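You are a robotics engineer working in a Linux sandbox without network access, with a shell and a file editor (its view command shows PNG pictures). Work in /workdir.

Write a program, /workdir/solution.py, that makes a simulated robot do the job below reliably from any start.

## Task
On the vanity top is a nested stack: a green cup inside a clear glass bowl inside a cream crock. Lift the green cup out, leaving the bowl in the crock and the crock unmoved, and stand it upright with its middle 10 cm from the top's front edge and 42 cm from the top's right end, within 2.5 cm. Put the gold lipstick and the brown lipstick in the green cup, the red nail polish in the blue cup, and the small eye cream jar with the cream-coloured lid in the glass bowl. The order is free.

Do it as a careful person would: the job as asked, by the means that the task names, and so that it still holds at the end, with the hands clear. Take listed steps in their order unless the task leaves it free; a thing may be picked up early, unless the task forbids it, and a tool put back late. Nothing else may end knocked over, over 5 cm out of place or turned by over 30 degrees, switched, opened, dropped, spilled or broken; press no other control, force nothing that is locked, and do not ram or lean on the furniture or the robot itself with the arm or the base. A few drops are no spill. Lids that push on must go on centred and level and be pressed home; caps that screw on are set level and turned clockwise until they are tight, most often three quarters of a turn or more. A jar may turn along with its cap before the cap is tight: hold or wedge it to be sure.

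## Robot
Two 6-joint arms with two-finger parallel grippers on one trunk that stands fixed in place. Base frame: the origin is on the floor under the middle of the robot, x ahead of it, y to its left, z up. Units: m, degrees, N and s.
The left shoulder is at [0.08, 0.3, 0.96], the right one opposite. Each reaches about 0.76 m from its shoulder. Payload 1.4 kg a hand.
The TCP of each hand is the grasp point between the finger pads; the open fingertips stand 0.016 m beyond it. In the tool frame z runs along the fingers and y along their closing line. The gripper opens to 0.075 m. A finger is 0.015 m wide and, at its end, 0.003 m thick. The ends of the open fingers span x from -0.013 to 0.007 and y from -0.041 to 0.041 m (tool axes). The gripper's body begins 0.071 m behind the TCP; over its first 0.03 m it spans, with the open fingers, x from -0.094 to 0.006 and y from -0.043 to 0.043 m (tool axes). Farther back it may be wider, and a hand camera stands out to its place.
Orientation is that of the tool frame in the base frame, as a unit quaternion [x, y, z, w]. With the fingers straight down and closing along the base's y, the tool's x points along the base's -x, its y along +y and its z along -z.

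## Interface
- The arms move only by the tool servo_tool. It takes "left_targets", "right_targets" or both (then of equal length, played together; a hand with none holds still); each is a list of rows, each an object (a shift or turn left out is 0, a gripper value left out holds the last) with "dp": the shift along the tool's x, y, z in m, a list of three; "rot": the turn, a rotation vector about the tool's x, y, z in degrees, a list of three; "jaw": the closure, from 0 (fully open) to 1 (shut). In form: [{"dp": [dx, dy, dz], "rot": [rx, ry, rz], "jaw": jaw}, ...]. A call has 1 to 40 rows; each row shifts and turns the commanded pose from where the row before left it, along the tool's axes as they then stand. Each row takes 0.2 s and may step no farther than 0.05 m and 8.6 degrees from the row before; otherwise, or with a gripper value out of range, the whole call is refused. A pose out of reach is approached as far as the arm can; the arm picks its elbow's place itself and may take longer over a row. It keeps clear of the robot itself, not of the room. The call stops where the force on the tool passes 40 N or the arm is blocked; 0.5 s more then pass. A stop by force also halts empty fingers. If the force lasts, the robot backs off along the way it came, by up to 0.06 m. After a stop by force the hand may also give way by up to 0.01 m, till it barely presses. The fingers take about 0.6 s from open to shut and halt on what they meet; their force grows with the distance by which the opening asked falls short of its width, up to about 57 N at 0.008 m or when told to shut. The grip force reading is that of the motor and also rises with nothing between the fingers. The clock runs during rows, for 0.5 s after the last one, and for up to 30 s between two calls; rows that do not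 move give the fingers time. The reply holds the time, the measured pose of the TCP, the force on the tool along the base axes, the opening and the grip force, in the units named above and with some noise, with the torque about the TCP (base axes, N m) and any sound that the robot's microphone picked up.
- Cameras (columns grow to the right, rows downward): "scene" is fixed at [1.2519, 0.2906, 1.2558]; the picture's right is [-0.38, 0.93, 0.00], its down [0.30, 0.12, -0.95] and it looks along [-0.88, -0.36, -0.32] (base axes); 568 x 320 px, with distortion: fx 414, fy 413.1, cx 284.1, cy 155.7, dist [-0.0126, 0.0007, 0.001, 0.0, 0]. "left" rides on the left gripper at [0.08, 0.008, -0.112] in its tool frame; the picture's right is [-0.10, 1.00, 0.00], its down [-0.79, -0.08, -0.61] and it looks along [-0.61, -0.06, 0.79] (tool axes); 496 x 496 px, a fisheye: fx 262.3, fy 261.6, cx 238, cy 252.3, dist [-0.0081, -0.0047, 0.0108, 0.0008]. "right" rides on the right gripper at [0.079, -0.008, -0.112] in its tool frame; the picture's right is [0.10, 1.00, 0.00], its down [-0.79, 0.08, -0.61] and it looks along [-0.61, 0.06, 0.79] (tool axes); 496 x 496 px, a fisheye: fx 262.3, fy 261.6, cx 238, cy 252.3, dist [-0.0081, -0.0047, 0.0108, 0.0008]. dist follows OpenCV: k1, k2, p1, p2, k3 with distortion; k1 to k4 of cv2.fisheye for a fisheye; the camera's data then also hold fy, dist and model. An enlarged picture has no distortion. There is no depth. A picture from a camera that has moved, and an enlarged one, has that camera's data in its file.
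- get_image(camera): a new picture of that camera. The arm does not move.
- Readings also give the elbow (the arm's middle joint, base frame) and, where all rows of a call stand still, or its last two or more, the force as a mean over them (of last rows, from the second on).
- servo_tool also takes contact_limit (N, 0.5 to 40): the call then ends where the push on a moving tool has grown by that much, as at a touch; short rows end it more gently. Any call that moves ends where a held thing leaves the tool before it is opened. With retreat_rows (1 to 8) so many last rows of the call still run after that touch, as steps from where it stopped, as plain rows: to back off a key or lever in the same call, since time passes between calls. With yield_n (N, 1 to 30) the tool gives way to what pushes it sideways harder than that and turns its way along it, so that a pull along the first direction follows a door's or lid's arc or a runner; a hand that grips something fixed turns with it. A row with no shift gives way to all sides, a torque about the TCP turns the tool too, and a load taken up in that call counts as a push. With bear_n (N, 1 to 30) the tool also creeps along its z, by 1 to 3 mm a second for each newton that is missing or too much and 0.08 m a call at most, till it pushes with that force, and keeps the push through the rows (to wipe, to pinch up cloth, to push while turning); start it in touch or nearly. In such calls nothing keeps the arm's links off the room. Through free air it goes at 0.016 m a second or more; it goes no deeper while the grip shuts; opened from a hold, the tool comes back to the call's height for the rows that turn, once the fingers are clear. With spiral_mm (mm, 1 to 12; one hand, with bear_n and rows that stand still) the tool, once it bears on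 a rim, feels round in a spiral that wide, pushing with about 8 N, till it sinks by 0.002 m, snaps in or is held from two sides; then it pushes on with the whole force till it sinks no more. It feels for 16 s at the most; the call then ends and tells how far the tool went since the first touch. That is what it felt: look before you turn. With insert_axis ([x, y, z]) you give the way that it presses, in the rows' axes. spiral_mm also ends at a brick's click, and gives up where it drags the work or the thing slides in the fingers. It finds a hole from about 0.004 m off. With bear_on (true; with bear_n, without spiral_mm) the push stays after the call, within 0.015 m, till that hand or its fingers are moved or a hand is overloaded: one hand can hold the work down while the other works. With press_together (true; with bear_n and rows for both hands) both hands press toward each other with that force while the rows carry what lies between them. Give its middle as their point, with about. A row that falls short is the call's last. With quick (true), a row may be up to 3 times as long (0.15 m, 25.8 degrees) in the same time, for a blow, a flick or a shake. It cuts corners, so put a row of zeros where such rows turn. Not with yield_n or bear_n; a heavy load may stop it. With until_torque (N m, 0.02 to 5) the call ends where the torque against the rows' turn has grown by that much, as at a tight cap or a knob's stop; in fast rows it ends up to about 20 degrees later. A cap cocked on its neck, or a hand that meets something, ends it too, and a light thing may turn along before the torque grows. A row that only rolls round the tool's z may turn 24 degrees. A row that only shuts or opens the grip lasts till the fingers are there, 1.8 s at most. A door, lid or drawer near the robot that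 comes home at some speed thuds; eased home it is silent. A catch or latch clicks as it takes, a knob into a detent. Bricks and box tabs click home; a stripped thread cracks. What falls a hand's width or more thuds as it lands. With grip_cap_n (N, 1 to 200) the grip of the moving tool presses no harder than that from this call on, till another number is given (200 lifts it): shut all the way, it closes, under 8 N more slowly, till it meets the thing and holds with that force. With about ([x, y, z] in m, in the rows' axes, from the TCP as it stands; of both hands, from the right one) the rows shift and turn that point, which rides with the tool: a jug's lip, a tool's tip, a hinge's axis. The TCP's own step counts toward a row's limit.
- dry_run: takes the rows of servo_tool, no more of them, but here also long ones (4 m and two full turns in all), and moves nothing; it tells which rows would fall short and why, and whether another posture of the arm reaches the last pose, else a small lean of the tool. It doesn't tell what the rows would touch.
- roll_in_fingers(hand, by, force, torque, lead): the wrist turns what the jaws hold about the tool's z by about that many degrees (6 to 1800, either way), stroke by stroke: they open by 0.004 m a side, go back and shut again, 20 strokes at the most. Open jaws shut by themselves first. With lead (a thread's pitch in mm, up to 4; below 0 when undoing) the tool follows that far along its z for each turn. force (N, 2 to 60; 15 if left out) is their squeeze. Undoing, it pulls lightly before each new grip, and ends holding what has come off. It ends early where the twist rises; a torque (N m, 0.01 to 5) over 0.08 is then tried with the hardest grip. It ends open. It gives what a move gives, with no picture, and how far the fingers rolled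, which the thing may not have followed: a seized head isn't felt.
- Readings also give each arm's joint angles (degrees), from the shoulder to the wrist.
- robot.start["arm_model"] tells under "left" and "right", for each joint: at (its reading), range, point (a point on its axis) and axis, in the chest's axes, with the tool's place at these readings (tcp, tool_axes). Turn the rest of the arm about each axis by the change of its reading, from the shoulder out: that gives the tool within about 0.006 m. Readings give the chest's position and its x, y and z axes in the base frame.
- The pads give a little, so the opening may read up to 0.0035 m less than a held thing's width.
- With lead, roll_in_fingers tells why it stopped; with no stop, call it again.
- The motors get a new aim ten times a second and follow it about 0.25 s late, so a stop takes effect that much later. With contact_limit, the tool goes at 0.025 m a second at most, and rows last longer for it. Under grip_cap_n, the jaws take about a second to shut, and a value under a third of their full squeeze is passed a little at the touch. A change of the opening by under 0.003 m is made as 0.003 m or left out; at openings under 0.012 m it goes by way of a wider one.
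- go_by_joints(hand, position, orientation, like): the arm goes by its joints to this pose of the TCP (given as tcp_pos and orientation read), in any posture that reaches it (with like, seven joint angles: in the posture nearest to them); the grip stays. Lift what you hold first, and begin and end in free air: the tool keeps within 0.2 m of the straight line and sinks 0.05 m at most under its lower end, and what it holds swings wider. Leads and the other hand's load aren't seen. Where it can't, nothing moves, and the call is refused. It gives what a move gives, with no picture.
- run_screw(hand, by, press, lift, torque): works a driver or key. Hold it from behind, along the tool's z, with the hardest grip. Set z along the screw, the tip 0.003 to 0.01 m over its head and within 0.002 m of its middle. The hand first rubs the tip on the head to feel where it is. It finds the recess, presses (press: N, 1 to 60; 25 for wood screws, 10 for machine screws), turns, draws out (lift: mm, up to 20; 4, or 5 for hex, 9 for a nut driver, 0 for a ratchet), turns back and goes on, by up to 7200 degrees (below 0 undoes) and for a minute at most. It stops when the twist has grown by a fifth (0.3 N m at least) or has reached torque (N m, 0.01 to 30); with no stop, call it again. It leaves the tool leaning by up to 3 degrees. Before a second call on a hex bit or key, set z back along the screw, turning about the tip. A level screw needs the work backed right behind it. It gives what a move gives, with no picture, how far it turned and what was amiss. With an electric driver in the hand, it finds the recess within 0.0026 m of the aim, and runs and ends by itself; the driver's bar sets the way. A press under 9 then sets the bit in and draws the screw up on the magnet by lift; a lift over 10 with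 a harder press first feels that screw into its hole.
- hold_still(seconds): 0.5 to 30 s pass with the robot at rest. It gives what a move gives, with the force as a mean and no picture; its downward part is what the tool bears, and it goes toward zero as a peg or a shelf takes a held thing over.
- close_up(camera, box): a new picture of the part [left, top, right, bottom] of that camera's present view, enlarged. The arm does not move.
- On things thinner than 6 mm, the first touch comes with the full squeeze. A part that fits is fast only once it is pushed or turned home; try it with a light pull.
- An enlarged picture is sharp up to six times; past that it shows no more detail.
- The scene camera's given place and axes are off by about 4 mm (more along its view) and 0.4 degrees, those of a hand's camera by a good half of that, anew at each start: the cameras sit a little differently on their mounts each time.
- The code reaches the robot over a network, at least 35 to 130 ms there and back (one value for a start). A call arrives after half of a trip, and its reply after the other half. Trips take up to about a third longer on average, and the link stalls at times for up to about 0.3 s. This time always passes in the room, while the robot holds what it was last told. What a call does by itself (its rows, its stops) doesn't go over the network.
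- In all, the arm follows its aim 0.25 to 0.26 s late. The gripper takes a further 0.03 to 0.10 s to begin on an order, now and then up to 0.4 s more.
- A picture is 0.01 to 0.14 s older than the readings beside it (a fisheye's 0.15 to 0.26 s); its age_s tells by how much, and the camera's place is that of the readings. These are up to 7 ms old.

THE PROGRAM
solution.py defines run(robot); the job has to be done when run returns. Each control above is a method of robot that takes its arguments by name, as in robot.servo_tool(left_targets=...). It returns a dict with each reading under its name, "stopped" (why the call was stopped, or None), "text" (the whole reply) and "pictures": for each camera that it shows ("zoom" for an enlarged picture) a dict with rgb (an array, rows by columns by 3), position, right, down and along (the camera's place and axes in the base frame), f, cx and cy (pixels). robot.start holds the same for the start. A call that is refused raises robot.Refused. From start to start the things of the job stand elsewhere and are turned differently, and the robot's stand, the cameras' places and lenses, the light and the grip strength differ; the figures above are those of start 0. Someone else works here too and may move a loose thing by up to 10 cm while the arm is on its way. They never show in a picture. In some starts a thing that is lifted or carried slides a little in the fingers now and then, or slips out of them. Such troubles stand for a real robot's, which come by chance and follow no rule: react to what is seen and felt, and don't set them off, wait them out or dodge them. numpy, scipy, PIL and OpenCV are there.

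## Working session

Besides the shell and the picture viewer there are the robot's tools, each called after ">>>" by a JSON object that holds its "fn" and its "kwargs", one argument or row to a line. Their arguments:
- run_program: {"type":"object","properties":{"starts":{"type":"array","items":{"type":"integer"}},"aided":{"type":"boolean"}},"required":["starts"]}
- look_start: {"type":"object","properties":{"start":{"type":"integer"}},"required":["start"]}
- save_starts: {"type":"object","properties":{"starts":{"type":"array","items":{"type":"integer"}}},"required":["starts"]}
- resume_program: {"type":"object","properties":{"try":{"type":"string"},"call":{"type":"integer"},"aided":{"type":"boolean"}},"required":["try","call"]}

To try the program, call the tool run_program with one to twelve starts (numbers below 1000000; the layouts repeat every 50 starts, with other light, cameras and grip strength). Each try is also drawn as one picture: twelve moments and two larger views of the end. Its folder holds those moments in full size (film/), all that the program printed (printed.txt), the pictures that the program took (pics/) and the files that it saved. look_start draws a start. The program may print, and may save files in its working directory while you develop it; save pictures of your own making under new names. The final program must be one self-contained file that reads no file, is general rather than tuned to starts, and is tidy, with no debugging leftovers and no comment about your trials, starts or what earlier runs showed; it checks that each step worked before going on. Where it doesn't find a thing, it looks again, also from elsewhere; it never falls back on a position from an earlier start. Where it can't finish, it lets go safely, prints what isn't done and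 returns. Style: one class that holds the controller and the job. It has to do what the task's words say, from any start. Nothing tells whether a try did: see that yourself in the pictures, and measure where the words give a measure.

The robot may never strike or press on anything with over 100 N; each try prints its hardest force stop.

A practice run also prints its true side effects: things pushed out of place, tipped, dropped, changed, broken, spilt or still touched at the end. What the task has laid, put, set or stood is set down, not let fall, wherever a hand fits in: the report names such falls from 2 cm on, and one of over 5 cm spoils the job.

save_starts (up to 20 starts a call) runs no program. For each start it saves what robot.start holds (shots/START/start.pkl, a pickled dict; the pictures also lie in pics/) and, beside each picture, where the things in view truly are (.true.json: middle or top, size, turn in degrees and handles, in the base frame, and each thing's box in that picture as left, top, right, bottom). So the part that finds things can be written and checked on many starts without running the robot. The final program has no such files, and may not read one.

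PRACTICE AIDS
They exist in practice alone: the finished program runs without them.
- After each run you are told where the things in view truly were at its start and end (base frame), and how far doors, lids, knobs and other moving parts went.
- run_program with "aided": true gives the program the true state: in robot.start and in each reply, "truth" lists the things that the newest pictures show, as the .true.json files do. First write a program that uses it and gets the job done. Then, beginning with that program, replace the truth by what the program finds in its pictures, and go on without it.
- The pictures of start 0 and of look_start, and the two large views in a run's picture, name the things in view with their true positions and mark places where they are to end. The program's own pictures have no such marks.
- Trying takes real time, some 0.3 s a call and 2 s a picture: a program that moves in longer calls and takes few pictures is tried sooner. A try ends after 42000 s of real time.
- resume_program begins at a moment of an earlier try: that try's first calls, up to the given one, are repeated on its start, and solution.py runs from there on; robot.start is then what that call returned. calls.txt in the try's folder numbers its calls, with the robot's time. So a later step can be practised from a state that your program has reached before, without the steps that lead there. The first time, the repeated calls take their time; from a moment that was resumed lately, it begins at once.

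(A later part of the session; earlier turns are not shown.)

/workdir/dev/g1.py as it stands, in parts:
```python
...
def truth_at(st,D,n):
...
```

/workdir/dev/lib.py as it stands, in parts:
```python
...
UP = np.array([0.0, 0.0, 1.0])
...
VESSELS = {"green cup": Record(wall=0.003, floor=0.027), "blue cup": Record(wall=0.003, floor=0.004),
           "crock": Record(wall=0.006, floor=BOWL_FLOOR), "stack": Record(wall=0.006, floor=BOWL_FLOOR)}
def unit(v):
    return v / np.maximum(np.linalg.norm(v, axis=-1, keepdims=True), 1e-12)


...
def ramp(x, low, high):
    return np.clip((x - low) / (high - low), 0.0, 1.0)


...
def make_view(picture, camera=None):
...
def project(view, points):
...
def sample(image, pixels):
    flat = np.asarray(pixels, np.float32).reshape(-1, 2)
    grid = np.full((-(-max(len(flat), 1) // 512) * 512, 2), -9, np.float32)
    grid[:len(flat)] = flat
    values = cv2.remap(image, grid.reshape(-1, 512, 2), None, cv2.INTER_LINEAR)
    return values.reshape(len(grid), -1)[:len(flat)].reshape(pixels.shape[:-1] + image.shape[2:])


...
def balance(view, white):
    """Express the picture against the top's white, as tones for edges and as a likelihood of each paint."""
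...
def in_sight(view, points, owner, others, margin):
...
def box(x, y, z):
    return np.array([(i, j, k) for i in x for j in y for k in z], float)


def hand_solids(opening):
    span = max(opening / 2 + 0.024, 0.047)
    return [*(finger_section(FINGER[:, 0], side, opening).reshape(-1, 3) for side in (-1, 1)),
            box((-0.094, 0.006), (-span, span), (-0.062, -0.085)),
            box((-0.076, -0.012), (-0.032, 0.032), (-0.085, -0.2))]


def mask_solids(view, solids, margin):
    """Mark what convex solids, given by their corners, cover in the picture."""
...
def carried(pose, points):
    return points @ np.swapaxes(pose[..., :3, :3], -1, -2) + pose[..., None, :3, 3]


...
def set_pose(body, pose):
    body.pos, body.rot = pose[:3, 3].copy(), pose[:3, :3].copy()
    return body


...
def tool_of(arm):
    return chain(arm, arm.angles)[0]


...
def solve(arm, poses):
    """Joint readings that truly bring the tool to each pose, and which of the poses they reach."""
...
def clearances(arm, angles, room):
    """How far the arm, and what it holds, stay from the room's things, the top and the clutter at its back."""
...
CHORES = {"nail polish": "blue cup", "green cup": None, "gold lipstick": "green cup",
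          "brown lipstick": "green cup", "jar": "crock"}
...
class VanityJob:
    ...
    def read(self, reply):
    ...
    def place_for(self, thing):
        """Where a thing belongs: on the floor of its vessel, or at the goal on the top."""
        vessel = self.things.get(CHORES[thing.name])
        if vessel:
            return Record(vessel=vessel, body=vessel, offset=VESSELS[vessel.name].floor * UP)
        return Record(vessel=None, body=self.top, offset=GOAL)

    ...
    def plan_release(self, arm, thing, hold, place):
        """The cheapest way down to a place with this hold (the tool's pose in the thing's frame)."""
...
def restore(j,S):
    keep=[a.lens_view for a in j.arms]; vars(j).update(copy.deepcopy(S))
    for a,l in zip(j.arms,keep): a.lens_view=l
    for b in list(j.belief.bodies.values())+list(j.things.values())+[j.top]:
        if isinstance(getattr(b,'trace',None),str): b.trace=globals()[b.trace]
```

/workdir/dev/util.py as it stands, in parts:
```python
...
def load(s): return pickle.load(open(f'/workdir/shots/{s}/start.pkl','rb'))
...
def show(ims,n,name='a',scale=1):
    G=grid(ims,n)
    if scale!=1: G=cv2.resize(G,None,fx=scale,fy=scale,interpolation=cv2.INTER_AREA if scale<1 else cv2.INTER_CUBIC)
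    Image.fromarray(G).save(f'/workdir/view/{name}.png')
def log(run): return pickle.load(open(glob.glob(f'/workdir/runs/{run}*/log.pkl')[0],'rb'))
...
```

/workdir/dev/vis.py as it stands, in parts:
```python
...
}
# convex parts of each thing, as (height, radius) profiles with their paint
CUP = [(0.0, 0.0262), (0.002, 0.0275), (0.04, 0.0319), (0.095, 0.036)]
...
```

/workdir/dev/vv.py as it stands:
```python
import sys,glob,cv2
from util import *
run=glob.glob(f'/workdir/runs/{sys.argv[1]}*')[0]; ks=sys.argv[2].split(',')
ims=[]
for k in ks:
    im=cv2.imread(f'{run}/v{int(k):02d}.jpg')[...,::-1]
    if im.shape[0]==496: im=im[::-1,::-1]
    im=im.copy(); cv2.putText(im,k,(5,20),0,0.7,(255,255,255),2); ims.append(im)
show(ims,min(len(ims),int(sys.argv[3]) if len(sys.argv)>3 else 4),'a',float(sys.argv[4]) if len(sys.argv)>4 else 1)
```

```bash
cd /workdir && cat runs/017_start1/log.txt | grep -v "^  drive\|^ settle" | cut -c1-200 | tail -n +91 | grep -v "^look\|^account\|^   hold" | head -40; echo ------; cat runs/017_start10/log.txt | grep -v "^  drive\|^ settle" | cut -c1-200 | grep -v "^look.* ok \|^   hold"
```

```text
   truth [('tumbler', [0.519, 0.04, 1.21], 81)]
   truth [('tumbler', [0.323, 0.387, 1.037], 41)]
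   truth [('tumbler', [0.444, -0.14, 1.089], 114)]
   truth [('tumbler', [0.443, -0.026, 1.081], 95)]
   truth [('tumbler', [0.48, -0.05, 1.185], 101)]
   truth [('tumbler', [0.322, 0.39, 1.04], 37)]
   truth [('tumbler', [0.412, -0.106, 1.004], 33)]
MAP {'crock': [675.1, -70.3], 'green': [683.7, -65.3], 'blue ': [524.6, -189.6], 'nail ': [524.0, -189.2], 'gold ': [604.8, 88.4], 'brown': [481.8, -32.0], 'jar': [561.5, 17.4]} goal [701.0, 145.1]
PLAN green cup left 6.1 [70.     0.077  2.     0.   ] 0.8 [0. 0. 0. 0. 0.] 1.4 s
   !! 97 None ['time: 265.3', 'heard: thud, thud']
  jaws 97 0.075 -> 0.075 0.1
   truth [('tumbler', [0.052, -0.335, 0.04], 86)]
MISHAP pick call 99 the green cup is not where it was
 way inf [-30.   0.   0.   0.   0.]
MISHAP put call 100 no way down
 way inf [-30.   0.   0.   0.   0.]
MISHAP put call 103 no way down
 way inf [-30.   0.   0.   0.   0.]
MISHAP put call 106 no way down
 way inf [-30.   0.   0.   0.   0.]
MISHAP put call 109 no way down
 way inf [-30.   0.   0.   0.   0.]
MISHAP put call 112 no way down
 way inf [-30.   0.   0.   0.   0.]
MISHAP put call 115 no way down
MAP {'crock': [674.0, -70.4], 'green': [644.0, -36.7], 'blue ': [523.7, -189.8], 'nail ': [523.0, -189.4], 'gold ': [604.1, 88.1], 'brown': [481.9, -33.5], 'jar': [561.1, 16.8]} goal [700.9, 144.9]
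DONE {'nail polish': False, 'green cup': False, 'gold lipstick': False, 'brown lipstick': False, 'jar': False}
------
account 1 [('crock', [694.0, -39.9, 860.0], 0, None, [0.84, 0.9]), ('green cup', [694.2, -39.9, 872.0], 0, None, [0.62, 0.92]), ('blue cup', [545.2, -160.5, 860.0], 0, None, [0.65, 0.97]), ('nail poli
account 1 [] missing ['jar'] 0.0 s
  jaws 7 0.075 -> 0.075 0.0
 lens right [-1.0, 0.3, 2.5]
account 2 [('jar', [585.5, 50.4, 859.8], 0, None, [1.24, 0.91])] missing [] 1.1 s
  jaws 11 0.075 -> 0.075 0.1
 lens left [-0.7, -0.7, -0.8]
MAP {'crock': [703.4, -35.4], 'green': [704.4, -34.8], 'blue ': [564.3, -149.9], 'nail ': [450.8, -57.4], 'gold ': [630.2, 122.9], 'brown': [508.6, 0.2], 'jar': [588.6, 51.1]} goal [723.8, 178.7]
PLAN nail polish right 1.0 [38.     0.058  2.     0.   ] 6.8 [ 0.    -7.    12.     0.012  0.   ] 6.8 s
  jaws 15 0.046 -> 0.0449 0.0
  jaws 23 0.0 -> 0.0139 22.4
   truth [('nail poli', [0.458, -0.051, 0.903], 1)]
 way 8.3 [ 0.    -7.    12.     0.018  0.   ]
   truth [('nail poli', [0.577, -0.137, 0.995], 9)]
 way 9.3 [ 0.    -7.    12.     0.018  0.   ]
   truth [('nail poli', [0.576, -0.139, 0.948], 4)]
  jaws 34 0.0229 -> 0.0229 0.0
   truth [('nail poli', [0.566, -0.144, 0.882], 0), ('rinse cup', [0.571, -0.143, 0.908], 0)]
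account 1 [] missing ['nail polish'] 0.1 s
account 2 [] missing ['nail polish'] 1.0 s
account 3 [] missing ['nail polish'] 0.6 s
account 4 [] missing ['nail polish'] 0.7 s
account 5 [] missing ['nail polish'] 0.8 s
account 6 [] missing ['nail polish'] 1.0 s
account 7 [] missing ['nail polish'] 1.2 s
MAP {'crock': [704.0, -30.6], 'green': [704.9, -30.2], 'blue ': [564.9, -145.8], 'nail ': [561.8, -146.7], 'gold ': [633.9, 128.2], 'brown': [510.7, 7.1], 'jar': [590.4, 56.7]} goal [725.6, 184.6]
PLAN green cup left 50.0 [66.     0.068  7.    10.   ] 0.9 [0. 0. 0. 0. 0.] 0.9 s
  jaws 53 0.075 -> 0.075 0.0
look 17 call 55 left  FAIL crock:1.0/0.31 green:0.5/0.36 blue :0.4/0.49 jar:0.2/0.24 ('green cup', [704.9, -30.2]) jump [0.0, 0.0, 0.0]
  jaws 59 0.0 -> 0.0687 22.2
   truth [('tumbler', [0.71, -0.026, 0.99], 10)]
 way 1.0 [0. 0. 0. 0. 0.]
   truth [('tumbler', [0.73, 0.185, 0.95], 5)]
 way 1.1 [0. 0. 0. 0. 0.]
   truth [('tumbler', [0.727, 0.186, 0.93], 5)]
  jaws 75 0.075 -> 0.075 0.1
   truth [('tumbler', [0.729, 0.187, 0.908], 0)]
account 1 [] missing ['nail polish'] 0.1 s
MAP {'crock': [705.7, -30.7], 'green': [730.2, 187.0], 'blue ': [568.1, -145.2], 'nail ': [565.4, -146.2], 'gold ': [636.4, 126.6], 'brown': [513.9, 5.4], 'jar': [593.5, 54.7]} goal [728.6, 183.8]
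PLAN gold lipstick left 2.6 [58.     0.061  2.     0.   ] 6.1 [ 0.     7.    12.     0.012  1.   ] 2.9 s
  jaws 79 0.048 -> 0.0481 0.1
  jaws 87 0.0 -> 0.0203 21.7
   truth [('lipstick', [0.634, 0.129, 0.914], 1)]
 way 5.7 [ 0.     7.    12.     0.012  1.   ]
   truth [('lipstick', [0.74, 0.183, 1.007], 19)]
 way 5.7 [ 0.     7.    12.     0.012  1.   ]
   truth [('lipstick', [0.739, 0.187, 0.974], 15)]
  jaws 98 0.0293 -> 0.0293 0.1
   truth [('lipstick', [0.725, 0.186, 0.924], 26)]
account 1 [('gold lipstick', [737.1, 190.4, 890.9], 23, 'green cup', [0.33, 1.0])] missing ['nail polish'] 0.2 s
MAP {'crock': [706.0, -30.4], 'green': [730.9, 186.2], 'blue ': [568.9, -144.9], 'nail ': [565.3, -145.3], 'gold ': [737.1, 190.4], 'brown': [514.1, 6.2], 'jar': [592.9, 55.1]} goal [728.7, 183.9]
PLAN brown lipstick left 2.8 [58.     0.061  2.     0.   ] 13.5 [ 0.     7.    12.     0.018  8.   ] 6.0 s
  jaws 102 0.048 -> 0.0483 0.0
  jaws 111 0.0 -> 0.0203 21.0
   truth [('lipstick', [0.725, 0.186, 0.923], 26), ('lipstick', [0.518, 0.007, 0.918], 0)]
 way 15.2 [ 0.     7.    12.     0.018  8.   ]
   truth [('lipstick', [0.734, 0.175, 1.007], 19)]
 way 15.1 [ 0.     7.    12.     0.018  8.   ]
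   truth [('lipstick', [0.735, 0.179, 0.978], 14)]
  jaws 125 0.0293 -> 0.0293 0.0
   truth [('tumbler', [0.728, 0.187, 0.908], 0), ('glass ble', [0.707, -0.028, 0.891], 0), ('lipstick', [0.722, 0.193, 0.92], 24), ('lipstick', [0.73, 0.175, 0.926], 18)]
account 1 [] missing ['nail polish', 'brown lipstick'] 0.3 s
   truth [('lipstick', [0.729, 0.174, 0.926], 19)]
account 2 [('brown lipstick', [729.4, 181.3, 893.7], 8, 'green cup', [0.88, 0.63])] missing ['nail polish'] 0.4 s
MAP {'crock': [708.4, -30.1], 'green': [729.5, 187.6], 'blue ': [570.0, -144.5], 'nail ': [565.2, -144.1], 'gold ': [734.8, 189.7], 'brown': [729.4, 181.3], 'jar': [594.3, 56.2]} goal [728.9, 184.2]
PLAN jar right 2.9 [54.    0.03  1.    0.  ] 15.2 [-15.      7.     12.      0.026   0.   ] 1.5 s
  jaws 131 0.064 -> 0.0639 0.0
   truth [('lipstick', [0.728, 0.174, 0.925], 21)]
  jaws 140 0.0 -> 0.0372 22.1
   truth [('eye cream', [0.593, 0.055, 0.903], 0)]
 way 18.2 [-15.      7.     12.      0.026   0.   ]
MISHAP put call 143 row 12 steps farther than a row can; nothing moved
   truth [('eye cream', [0.593, 0.055, 0.92], 0)]
account 2 [] missing ['nail polish'] 0.1 s
 way 19.3 [-15.      7.     12.      0.026   0.   ]
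MISHAP put call 146 row 12 steps farther than a row can; nothing moved
   truth [('eye cream', [0.593, 0.055, 0.921], 0)]
account 2 [] missing ['nail polish'] 0.1 s
 way 20.1 [-15.     14.      0.      0.026   0.   ]
   truth [('eye cream', [0.704, -0.025, 0.97], 12)]
 way 15.7 [-15.      7.     12.      0.026   0.   ]
   truth [('eye cream', [0.707, -0.028, 0.949], 12)]
  jaws 158 0.0462 -> 0.0462 0.0
   truth [('eye cream', [0.704, -0.03, 0.897], 16)]
account 1 [('jar', [711.1, -10.1, 879.9], 35, 'crock', [0.5, 1.0])] missing ['nail polish'] 0.5 s
MAP {'crock': [706.5, -31.4], 'green': [728.7, 186.8], 'blue ': [567.9, -145.4], 'nail ': [564.6, -146.5], 'gold ': [735.2, 191.2], 'brown': [728.7, 180.4], 'jar': [711.0, -10.3]} goal [728.8, 184.1]
DONE {'nail polish': False, 'green cup': True, 'gold lipstick': True, 'brown lipstick': True, 'jar': True}
```

View /workdir/runs/017_start1/film.png

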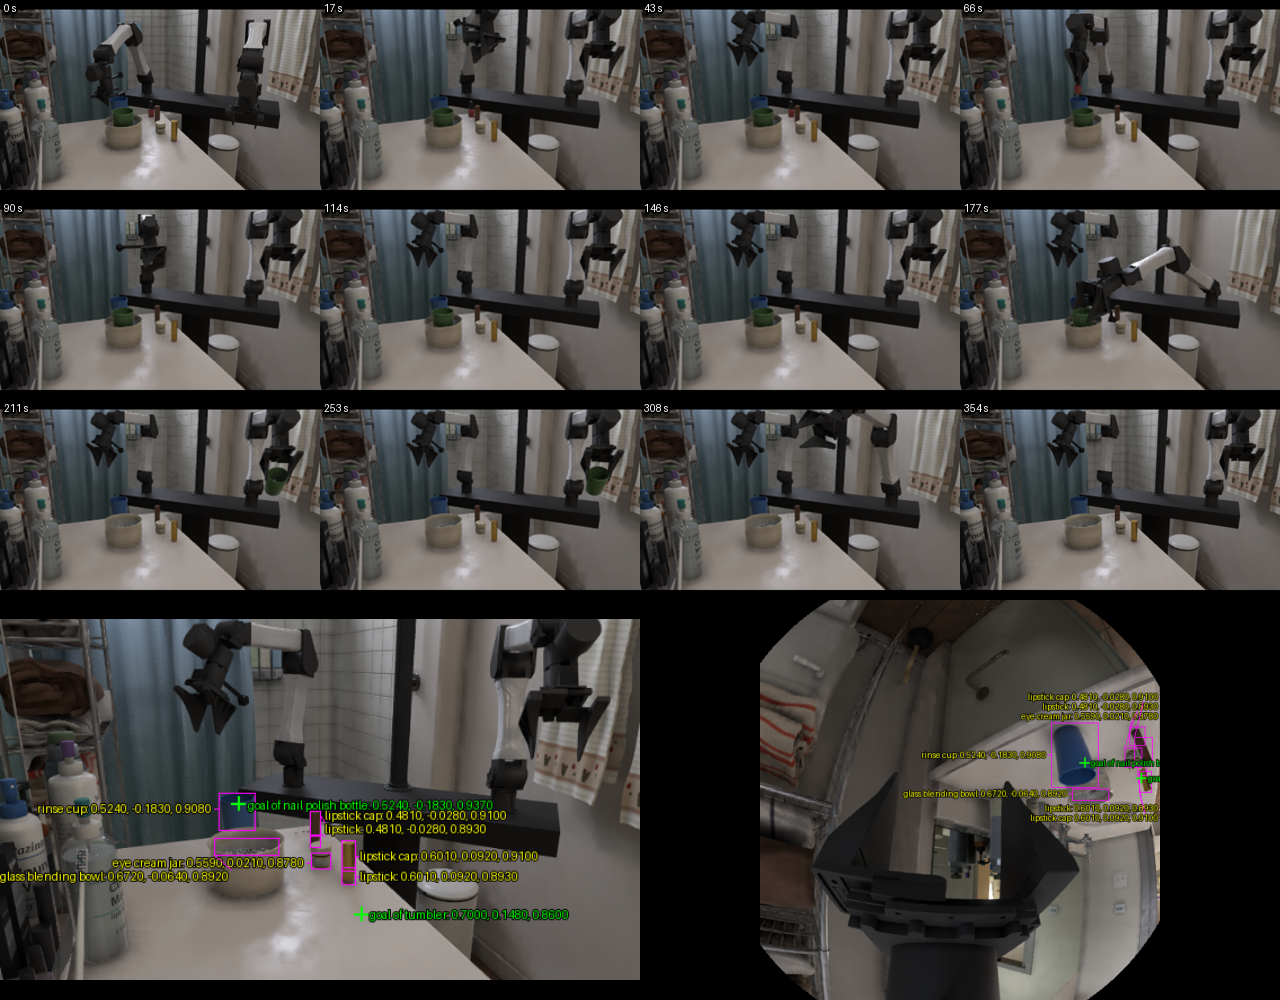

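```bash
cd /workdir/dev && cat util.py z1.py; cat > z2.py <<'E'
from util import *
from lib import *
ims=[]
for run,ks in (('017_start1',[10,12,13,14,15,16]),('017_start10',[10,12,13,14,15,16])):
    st,D,SN=log(run)
    for k,cam,n,S in SN:
        if k in ks and cam!='scene':
            p=D[n][2]['pictures'][cam]; v=make_view(p); arm=[a for a in S['arms'] if a.name==cam][0]
            set_pose(v.camera,tool_of(arm)@arm.lens); c=project(v,S['things']['blue cup'].pos+0.07*UP).astype(int)
            im=np.pad(p['rgb'],((80,80),(80,80),(0,0)))[c[1]+10:c[1]+150,c[0]+10:c[0]+150]
            ims.append(cv2.resize((255*(im/255.)**0.5).astype(np.uint8),None,fx=1.8,fy=1.8,interpolation=cv2.INTER_CUBIC))
show(ims,6,'a',1)
print([ (k,list(r.get('pictures',{}))) for k,kw,r in D[14:24]])
E
python z2.py
```

```text
import pickle,sys,numpy as np,cv2,json,glob,os
from PIL import Image
np.set_printoptions(precision=4,suppress=True,linewidth=200)
def load(s): return pickle.load(open(f'/workdir/shots/{s}/start.pkl','rb'))
def grid(ims,n):
    h=max(i.shape[0] for i in ims);w=max(i.shape[1] for i in ims)
    rows=(len(ims)+n-1)//n
    G=np.zeros((rows*h,n*w,3),np.uint8)
    for k,i in enumerate(ims): G[k//n*h:k//n*h+i.shape[0],k%n*w:k%n*w+i.shape[1]]=i
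    return G
def gam(im,g=0.7): return (255*(im/255.)**g).astype(np.uint8)
def show(ims,n,name='a',scale=1):
    G=grid(ims,n)
    if scale!=1: G=cv2.resize(G,None,fx=scale,fy=scale,interpolation=cv2.INTER_AREA if scale<1 else cv2.INTER_CUBIC)
    Image.fromarray(G).save(f'/workdir/view/{name}.png')
def log(run): return pickle.load(open(glob.glob(f'/workdir/runs/{run}*/log.pkl')[0],'rb'))
def pics(L): return [(t,c,p,r) for t,r,_ in L for c,p in r.get('pictures',{}).items()]
from g1 import *
from util import show,gam
run=sys.argv[1]; name=sys.argv[2]; ks=list(map(int,sys.argv[3].split(',')))
st,D,SN=log(run); rows=pickle.load(open(f'cams_{run}.pkl','rb')); ims=[];ims2=[]
for r in rows:
    if r['k'] in ks:
        k,nm,n,S=SN[r['k']-1]; v=make_view(D[n][2]['pictures'][nm]); set_pose(v.camera,r['cam']); balance(v,SN[r['k']][3]['whites'][nm])
        t=things_at(st,D,n+1)[name]; c=project(v,t.pos+t.height/2*UP); h=0.55*np.ptp(project(v,carried(pose_of(t),skin(t))),axis=0).max()+8
        x0,y0=c-h; sc=400/(2*h); M=np.array([[sc,0,-x0*sc],[0,sc,-y0*sc]])
        im=gam(cv2.warpAffine(D[n][2]['pictures'][nm]['rgb'],M,(400,400),flags=cv2.INTER_CUBIC))
        pa=cv2.warpAffine((np.dstack([v.paint[t.parts[0].paint or 'pale']]*3)*255).astype(np.uint8),M,(400,400))
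        for p in t.parts:
            for q in project(v,outline(t,p,v.camera.pos,0.004)[0]):
                for I in (im,pa): cv2.circle(I,tuple(np.round((q-[x0,y0])*sc).astype(int)),1,(0,255,0),-1)
        ims.append(im[::-1,::-1]); ims2.append(pa[::-1,::-1])
show(ims+ims2,len(ims))
[('servo_tool', []), ('servo_tool', []), ('get_image', ['right']), ('servo_tool', []), ('get_image', ['right']), ('servo_tool', []), ('servo_tool', []), ('servo_tool', []), ('servo_tool', []), ('servo_tool', [])]
```

View /workdir/view/a.png

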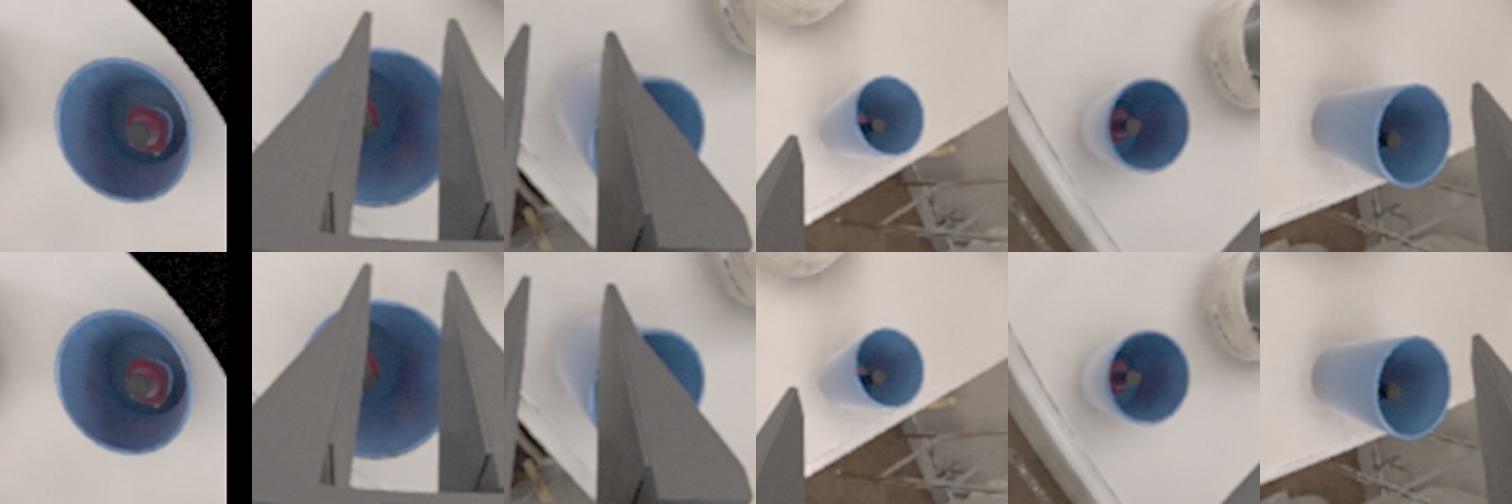

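```bash
cd /workdir/dev && python - <<'E'
s=open('util.py').read()
s=s.replace("def log(run): return pickle.load(open(glob.glob(f'/workdir/runs/{run}*/log.pkl')[0],'rb'))","def rundir(run): return sorted(glob.glob(f'/workdir/runs/{run}*'))[0]\ndef log(run): return pickle.load(open(rundir(run)+'/log.pkl','rb'))")
open('util.py','w').write(s)
s=open('vv.py').read()
s=s.replace("glob.glob(f'/workdir/runs/{sys.argv[1]}*')[0]","rundir(sys.argv[1])")
open('vv.py','w').write(s)
E
cat > z2.py <<'E'
from util import *
from lib import *
ims=[]
for spec in sys.argv[1:]:
    run,name,ks=spec.split(':'); ks=list(map(int,ks.split(',')))
    st,D,SN=log(run)
    for k,cam,n,S in SN:
        if k in ks and cam!='scene':
            p=D[n][2]['pictures'][cam]; v=make_view(p); arm=[a for a in S['arms'] if a.name==cam][0]
            set_pose(v.camera,tool_of(arm)@arm.lens); c=project(v,S['things'][name].pos+0.06*UP).astype(int)
            im=np.pad(p['rgb'],((80,80),(80,80),(0,0)))[c[1]+10:c[1]+150,c[0]+10:c[0]+150]
            im=cv2.resize((255*(im/255.)**0.7).astype(np.uint8),None,fx=2.2,fy=2.2,interpolation=cv2.INTER_CUBIC)
            cv2.putText(im,f'{run[9:]}:{k}',(3,16),0,0.5,(255,255,0),1); ims.append(im)
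show(ims,5,'a',1)
E
grep "^look" ../runs/017_start10/log.txt | tail -16 | cut -c1-30 | tr '\n' ';'; python z2.py "017_start0:crock:22,43" "017_start0:green cup:28,35,37,43" "017_start1:blue cup:10,12,13,15"
```

```text
look 31 call 106 left  ok croc;look 32 call 114 left  ok croc;look 33 call 116 left  ok croc;look 34 call 118 left  ok croc;look 35 call 128 left  ok croc;look 36 call 130 scene  ok cro;look 37 call 133 right  ok cro;look 38 call 135 right  ok cro;look 39 call 143 right  ok cro;look 40 call 145 right  ok cro;look 41 call 146 scene  ok cro;look 42 call 148 right  ok cro;look 43 call 149 scene  ok cro;look 44 call 151 right  ok cro;look 45 call 154 right  ok cro;look 46 call 161 right  ok cro;
```

View /workdir/view/a.png

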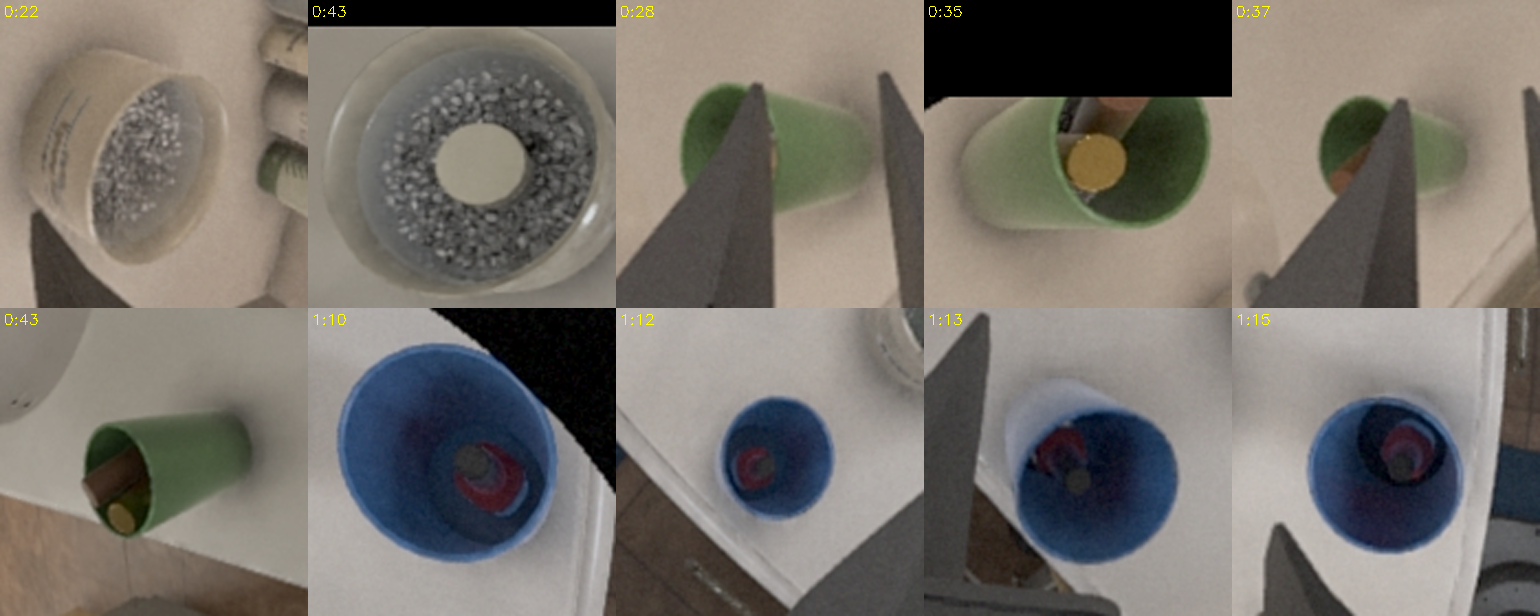

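```bash
cd /workdir/dev && python - <<'E'
from util import *
ims=[]
for run,ks in (('017_start0',[8,9]),('017_start1',[8,9]),('017_start10',[8,9])):
    for k in ks:
        im=cv2.imread(f'{rundir(run)}/v{k:02d}.jpg')[...,::-1][::-1,::-1][110:420,100:420].copy()
        im=cv2.resize(im,None,fx=1.6,fy=1.6,interpolation=cv2.INTER_CUBIC); cv2.putText(im,f'{run[9:]}:{k}',(3,16),0,0.6,(255,255,0),1); ims.append(im)
show(ims[0::2]+ims[1::2],3)
E
cat g1.py
```

```text
# true camera poses from aided logs
from lib import *
from util import log
import sys,glob,os
def truth_at(st,D,n):
    T={}
    for r in [st]+[d[2] for d in D[:n]]:
        for t in r.get('truth') or []:
            k=t['name']
            if k=='lipstick':
                ks=[x for x in T if x.startswith('lipstick#')]
                if r is st: k='lipstick#%d'%len(ks)
                else: k=min(ks,key=lambda x:np.linalg.norm(np.subtract(T[x]['centre'],t['centre'])) if len(ks) else 0)
            T[k]=t
    return T
def things_at(st,D,n):
    T=truth_at(st,D,n); T0=truth_at(st,D,0); out={}; top=T0['right vanity top']['top']
    for k,t in T.items():
        name=TN.get(k)
        if k.startswith('lipstick#'): name='gold lipstick' if T0[k]['centre'][0]>top[0]-0.13 else 'brown lipstick'
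        if name and t['tilt']<=1 and (abs(t['foot_top_z'][0]-0.86)<0.0015 or (name=='green cup' and abs(t['foot_top_z'][0]-0.872)<0.0015)):
            out[name]=make_thing(name,t['centre'][:2]+[t['foot_top_z'][0]])
    return out
if __name__=='__main__':
  for run in sys.argv[1:]:
    st,D,SN=log(run); rows=[]
    for i,(k,name,n,S) in enumerate(SN[:-1]):
        if name=='scene': continue
        a=[x for x in S['arms'] if x.name==name][0]; S2=SN[i+1][3]; a2=[x for x in S2['arms'] if x.name==name][0]
        v=make_view(D[n][2]['pictures'][name]); a.errors=a2.errors.copy(); a.lens=a2.lens
        T=things_at(st,D,n+1); 
        d=[T[m].pos-t.pos for m,t in S2['things'].items() if m in T and not t.within and np.linalg.norm(T[m].pos-t.pos)<0.02]
        tool=tool_of(a); tool[:3,3]+=np.median(d,axis=0)*[1,1,0]
        set_pose(v.camera,tool@a.lens); balance(v,S2['whites'][name]); mask_solids(v,[carried(tool,s) for s in hand_solids(a.opening)],3)
        if a.held:
            T.pop(a.held.name,None); mask_solids(v,[carried(tool@a.grasp.seat,skin(a.held))],6)
        b=make_belief((v.camera,[0.01]*3+[0.04]*3)); L=list(T.values())
        fit([v],L,b,[16,10,6,4,3,3])
        ag=np.array([agreement(v,t,[o for o in L if o is not t]) for t in L]); q=ag[:,0]@ag[:,1]/max(ag[:,0].sum(),1e-6)
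        last=np.zeros(6)
        prev=None
        for kk,kw,r in D[:n]:
            if name+'_joint angles' in r:
                cur=np.radians(r[name+'_joint angles'])[JOINTS]
                if prev is not None: last=np.where(abs(cur-prev)>0.005,np.sign(cur-prev),last)
                prev=cur
        if q>0.65 and ag[:,0].sum()>1.5: rows.append(dict(run=run,k=k,name=name,arm=a,cam=pose_of(v.camera),cov=b.covariance,last=last,held=a.held and a.held.name))
    print(run,len(rows),len(SN)); pickle.dump(rows,open(f'cams_{run}.pkl','wb'))
```

View /workdir/view/a.png

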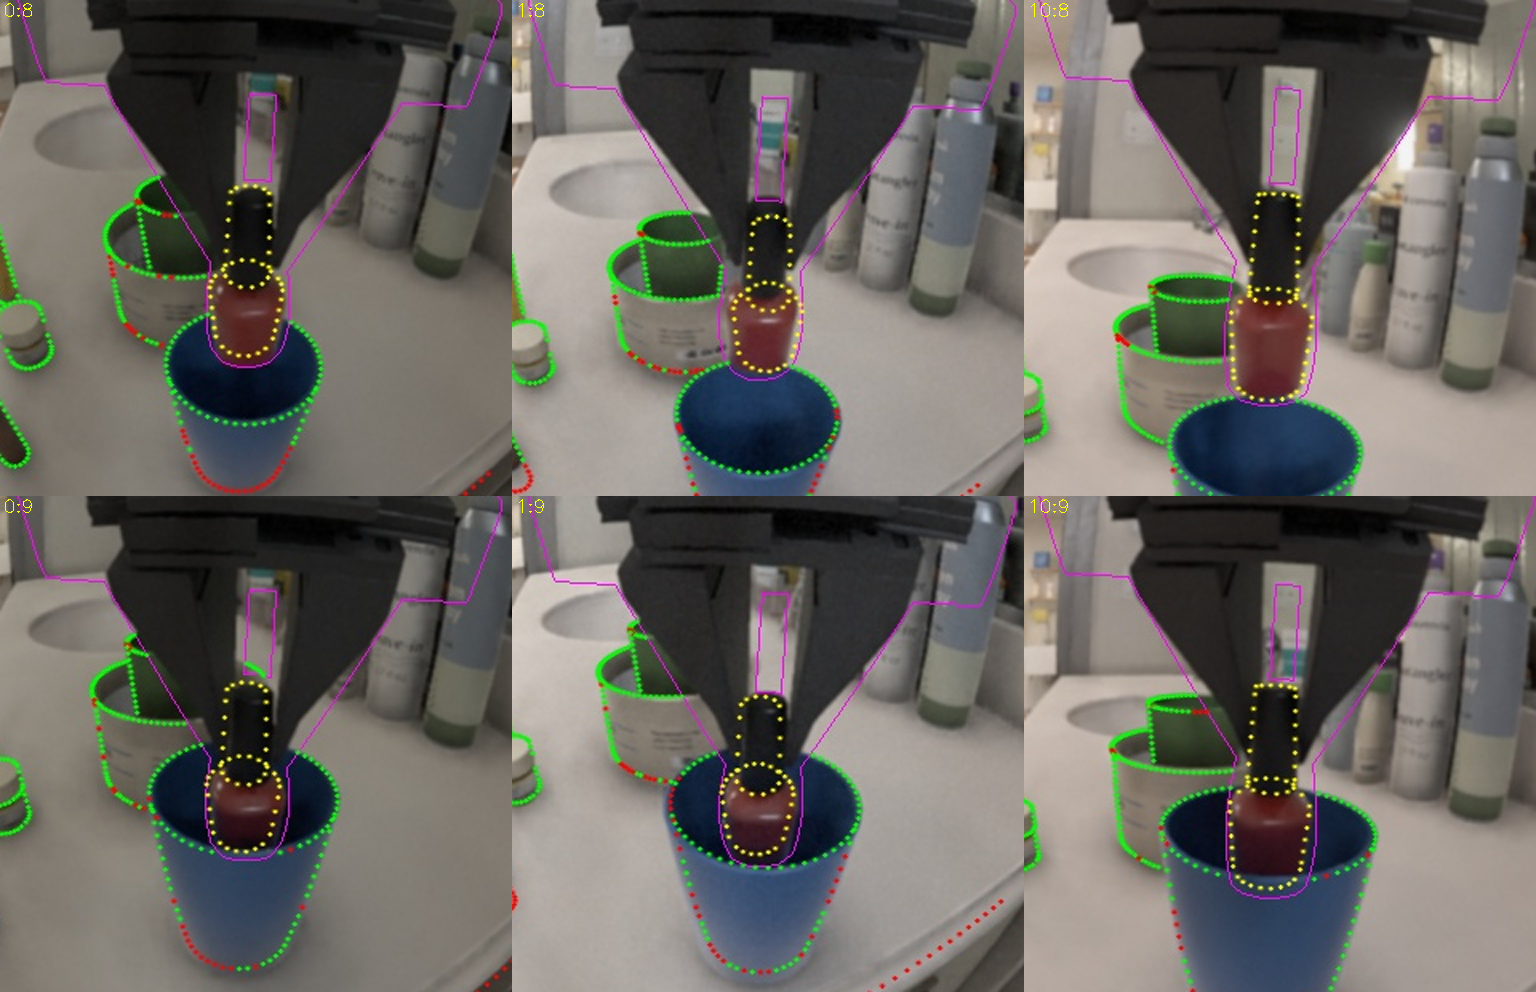

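```bash
cd /workdir/dev && ls ../runs | tr '\n' ' '; cat > b1.py <<'E'
from util import *
from lib import *
from g1 import truth_at
CROWNS = {"nail polish": ("red", 0.003, 0.03), "gold lipstick": ("gold", 0.006, 0.068), "brown lipstick": ("brown", 0.006, 0.068), "jar": ("cream", 0.013, 0.04)}
def peek(view,name,vessel):
    paint,radius,height=CROWNS[name]
    steps=np.arange(-45,46)*0.001
    flat=box(steps,steps,[{'crock':0.02}.get(vessel.name,VESSELS[vessel.name].floor)+height])
    pts=vessel.pos+flat
    seen=in_sight(view,pts,None,[vessel],0.0)&(np.hypot(*flat[:,:2].T)<min(vessel.radius+0.002,0.045))
    shown=(sample(view.paint[paint],project(view,pts))*seen).reshape(91,91).astype(np.float32)
    disc=cv2.getStructuringElement(cv2.MORPH_ELLIPSE,(2*int(radius*1000)+1,)*2).astype(np.float32)
    cover=cv2.filter2D(shown,-1,disc/disc.sum(),borderType=cv2.BORDER_CONSTANT)
    w=(cover>0.95*cover.max()).ravel()
    return cover.max(),flat[w].mean(axis=0) if w.any() else flat[0],seen.sum()/(np.pi*(1000*min(vessel.radius,0.045))**2)
for run in sys.argv[1:]:
    st,D,SN=log(run)
    for i,(k,cam,n,S) in enumerate(SN[:-1]):
        S2=SN[i+1][3]
        if cam=='scene' or any(a.held for a in S['arms']): continue
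        arm=[a for a in S['arms'] if a.name==cam][0]; a2=[a for a in S2['arms'] if a.name==cam][0]; arm.errors=a2.errors; arm.lens=a2.lens
        v=make_view(D[n][2]['pictures'][cam]); set_pose(v.camera,tool_of(arm)@arm.lens); balance(v,S2['whites'][cam]); mask_solids(v,[carried(tool_of(arm),s) for s in hand_solids(arm.opening)],3)
        sat=np.hypot(v.tone[...,1],v.tone[...,2])/2.5/v.tone[...,0]
        v.paint['cream']=(ramp(v.tone[...,0],0.7,0.85)*v.paint['pale']).astype(np.float32)
        T=truth_at(st,D,n+1); out=[]
        for name in CROWNS:
            ves=S2['things'][CHORES[name]]; steep=np.degrees(np.arccos(unit(v.camera.pos-ves.pos-ves.height*UP)[2]))
            if steep>45: continue
            c,at,seen=peek(v,name,ves)
            t=S['things'].get(name); 
            if t is not None and seen>0.3: out.append(f"{name[:4]}{'*' if t.within else ' '} {c:.2f} ang{steep:.0f} seen{seen:.1f}"+(f" at{np.round(at[:2]*1000)}" if c>0.6 else ''))
        if out: print(run[9:],k,' | '.join(out))
E
python b1.py 017_start0 017_start1 017_start10 012_start0 012_start1 2>&1 | cut -c1-220
```

```text
004_start0 005_start47 006_start0 006_start10 006_start5 007_start5 008_start0 009_start0 010_start0 010_start10 011_start0 012_start0 012_start1 013_start0 014_start0 015_start1 016_start1 016_start52 016_start63 017_start0 017_start1 017_start10 0 3 nail  0.00 ang19 seen0.9 | gold  0.00 ang31 seen1.1 | brow  0.00 ang31 seen1.1
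0 10 nail* 0.00 ang24 seen0.9
0 12 nail* 0.00 ang32 seen0.7
0 13 nail* 0.00 ang12 seen1.0 | gold  0.00 ang32 seen1.1 | brow  0.00 ang32 seen1.1 | jar  0.00 ang30 seen1.0
0 14 nail* 0.00 ang36 seen0.5 | gold  0.00 ang42 seen1.0 | brow  0.00 ang42 seen1.0 | jar  0.01 ang39 seen1.0
0 15 nail* 0.00 ang33 seen0.6
0 16 nail* 0.00 ang40 seen0.5
0 22 gold  0.00 ang35 seen1.1 | brow  0.00 ang35 seen1.1
0 35 gold* 1.00 ang38 seen0.8 at[-16.   9.] | brow* 0.63 ang38 seen0.8 at[ 6. 13.]
0 37 gold* 0.05 ang39 seen0.4 | brow* 0.00 ang39 seen0.4
1 3 nail  0.00 ang18 seen0.9 | gold  0.00 ang38 seen1.1 | brow  0.00 ang38 seen1.1
1 10 nail* 0.00 ang16 seen1.0
1 12 nail* 0.00 ang14 seen1.0 | gold  0.00 ang39 seen1.1 | brow  0.00 ang39 seen1.1 | jar  0.00 ang37 seen1.0
1 13 nail* 0.00 ang27 seen0.8 | jar  0.00 ang44 seen1.0
1 14 nail* 0.00 ang32 seen0.6 | gold  0.00 ang38 seen1.1 | brow  0.00 ang38 seen1.1 | jar  0.00 ang35 seen1.0
1 15 nail* 0.00 ang15 seen1.0 | gold  0.00 ang43 seen1.1 | brow  0.00 ang43 seen1.1 | jar  0.00 ang39 seen1.0
1 16 nail* 0.00 ang40 seen0.4
10 3 nail  0.00 ang24 seen0.8 | gold  0.00 ang45 seen1.0 | brow  0.00 ang45 seen1.0
10 10 nail* 0.00 ang12 seen1.0 | gold  0.00 ang43 seen1.1 | brow  0.00 ang43 seen1.1 | jar  0.00 ang40 seen1.0
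10 12 nail* 0.00 ang11 seen0.4 | gold  0.00 ang44 seen1.1 | brow  0.00 ang44 seen1.1 | jar  0.00 ang40 seen1.0
10 14 nail* 0.00 ang33 seen0.6 | gold  0.00 ang39 seen1.1 | brow  0.00 ang39 seen1.1 | jar  0.00 ang36 seen1.0
10 15 nail* 0.00 ang23 seen0.8 | gold  0.00 ang44 seen1.1 | brow  0.00 ang44 seen1.1 | jar  0.00 ang42 seen1.0
10 16 nail* 0.00 ang42 seen0.4 | jar  0.00 ang43 seen1.0
10 29 gold* 1.00 ang29 seen1.1 at[-19.  -4.] | brow  0.00 ang29 seen1.1
Traceback (most recent call last):
  File "/workdir/dev/b1.py", line 22, in <module>
    v=make_view(D[n][2]['pictures'][cam]); set_pose(v.camera,tool_of(arm)@arm.lens); balance(v,S2['whites'][cam]); mask_solids(v,[carried(tool_of(arm),s) for s in hand_solids(arm.opening)],3)
                                                             ~~~~~~~^^^^^
  File "/workdir/dev/lib.py", line 631, in tool_of
    return chain(arm, arm.angles)[0]
           ~~~~~^^^^^^^^^^^^^^^^^
  File "/workdir/dev/lib.py", line 618, in chain
    turned = (angles + play + offsets - arm.at)[..., None, None]
              ~~~~~~~~~~~~~~^~~~~~~~~
ValueError: operands could not be broadcast together with shapes (6,) (3,) 
```

```bash
cd /workdir/dev && cat > b2.py <<'E'
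from util import *
from lib import *
st,D,SN=log('017_start1')
class R: start=st
j=VanityJob(R); restore(j,SN[19][3]); arm=j.arms[0]; print(arm.held.name, np.linalg.inv(arm.grasp.seat))
place=j.place_for(arm.held)
import lib
old=lib.rate
def spy(arm,paths,room,base):
    for st_ in (0,2,4):
        a,r=solve(arm,paths[:,st_]); h,l=clearances(arm,a,room); print(st_,r.astype(int),(h*1000).round(),(l*1000).round())
    return old(arm,paths,room,base)
lib.rate=spy
print(j.plan_release(arm,arm.held,np.linalg.inv(arm.grasp.seat),place).cost)
E
python b2.py
```

```text
green cup [[-0.2146  0.2462  0.9451 -0.0026]
 [ 0.0429  0.9691 -0.2427  0.0001]
 [-0.9758 -0.0115 -0.2186  0.0775]
 [ 0.      0.      0.      1.    ]]
0 [1 1 1 1 1 1 1 1 1 1 1 1 1 1 1 1 1 1 1 1] [-1. -1. -6. -6. -1. -1. -6. -6. -1. -1. -6. -6. -1. -1. -6. -6. -1. -1. -6. -6.] [25. 25. 25. 25. 25. 25. 25. 25. 25. 25. 25. 25. 25. 25. 25. 25. 25. 25. 25. 25.]
2 [1 1 1 1 1 1 1 1 1 1 1 1 1 1 1 1 1 1 1 1] [14.  1.  9. -5. 14.  1.  9. -5. 14.  1.  9. -5. 14.  1.  9. -5. 14.  1.  9. -5.] [40. 38. 40. 38. 40. 38. 40. 38. 40. 38. 40. 38. 40. 38. 40. 38. 40. 38. 40. 38.]
4 [1 1 1 1 1 1 1 1 1 1 1 1 1 1 1 1 1 1 1 1] [29.  3. 24. -2. 29.  3. 24. -2. 29.  3. 24. -2. 29.  3. 24. -2. 15.  3. 16. -2.] [55. 52. 55. 53. 55. 52. 55. 53. 55. 52. 55. 53. 55. 52. 55. 53. 55. 52. 55. 53.]
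inf
```

```bash
cd /workdir/dev && cat > b3.py <<'E'
from util import *
from lib import *
for run,ks,name in (('017_start1',[10,12,13,15],'blue cup'),('017_start10',[10,14,15],'blue cup')):
    st,D,SN=log(run)
    for k,cam,n,S in SN:
        if k in ks:
            p=D[n][2]['pictures'][cam]; v=make_view(p); arm=[a for a in S['arms'] if a.name==cam][0]
            set_pose(v.camera,tool_of(arm)@arm.lens); w=S['whites'][cam]
            ratio=cv2.GaussianBlur((v.rgb+4)/(w+4),(0,0),0.6)
            c=project(v,S['things'][name].pos+0.06*UP).astype(int); r=ratio[c[1]-25:c[1]+25,c[0]-25:c[0]+25].reshape(-1,3)
            red,blue=np.log(r[:,0]/r[:,1]),np.log(r[:,2]/r[:,1]); o=np.argsort(-red)[:30]
            print(run,k,w,'red',red[o].mean().round(2),'blue',blue[o].mean().round(2),'light',r[o].mean().round(3),'hue',np.degrees(np.arctan2(blue[o],red[o])).round()[::6])
E
python b3.py; python - <<'E'
import re
s=open('/workdir/dev/vis.py').read()
print(s[s.index('PAINTS'):s.index('# convex')])
E
```

```text
017_start1 10 [152.7551 146.2706 140.5984] red 1.07 blue 0.47 light 0.135 hue [30. 28. 16. 19. 15.]
017_start1 12 [152.7551 146.2706 140.5984] red 0.81 blue 0.42 light 0.162 hue [26. 26. 30. 29. 28.]
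017_start1 13 [152.7551 146.2706 140.5984] red 0.97 blue 0.46 light 0.104 hue [26. 23. 35. 26. 25.]
017_start1 15 [152.7551 146.2706 140.5984] red 0.76 blue 0.48 light 0.148 hue [30. 30. 31. 35. 34.]
017_start10 10 [164.0631 151.2386 142.1358] red 1.0 blue 0.44 light 0.151 hue [24. 24. 25. 25. 28.]
017_start10 14 [177.708  161.3619 148.8797] red 0.12 blue 0.25 light 0.233 hue [ 57.  67.  82. -23. -52.]
017_start10 15 [164.0631 151.2386 142.1358] red 0.6 blue 0.53 light 0.135 hue [33. 37. 44. 45. 39.]
PAINTS = {
    "green": (-126, 24, 0.22),
    "blue": (135, 22, 0.25),
    "gold": (-73, 15, 0.33),
    "brown": (-34, 16, 0.18),
    "red": (-4, 14, 0.27),
}
```

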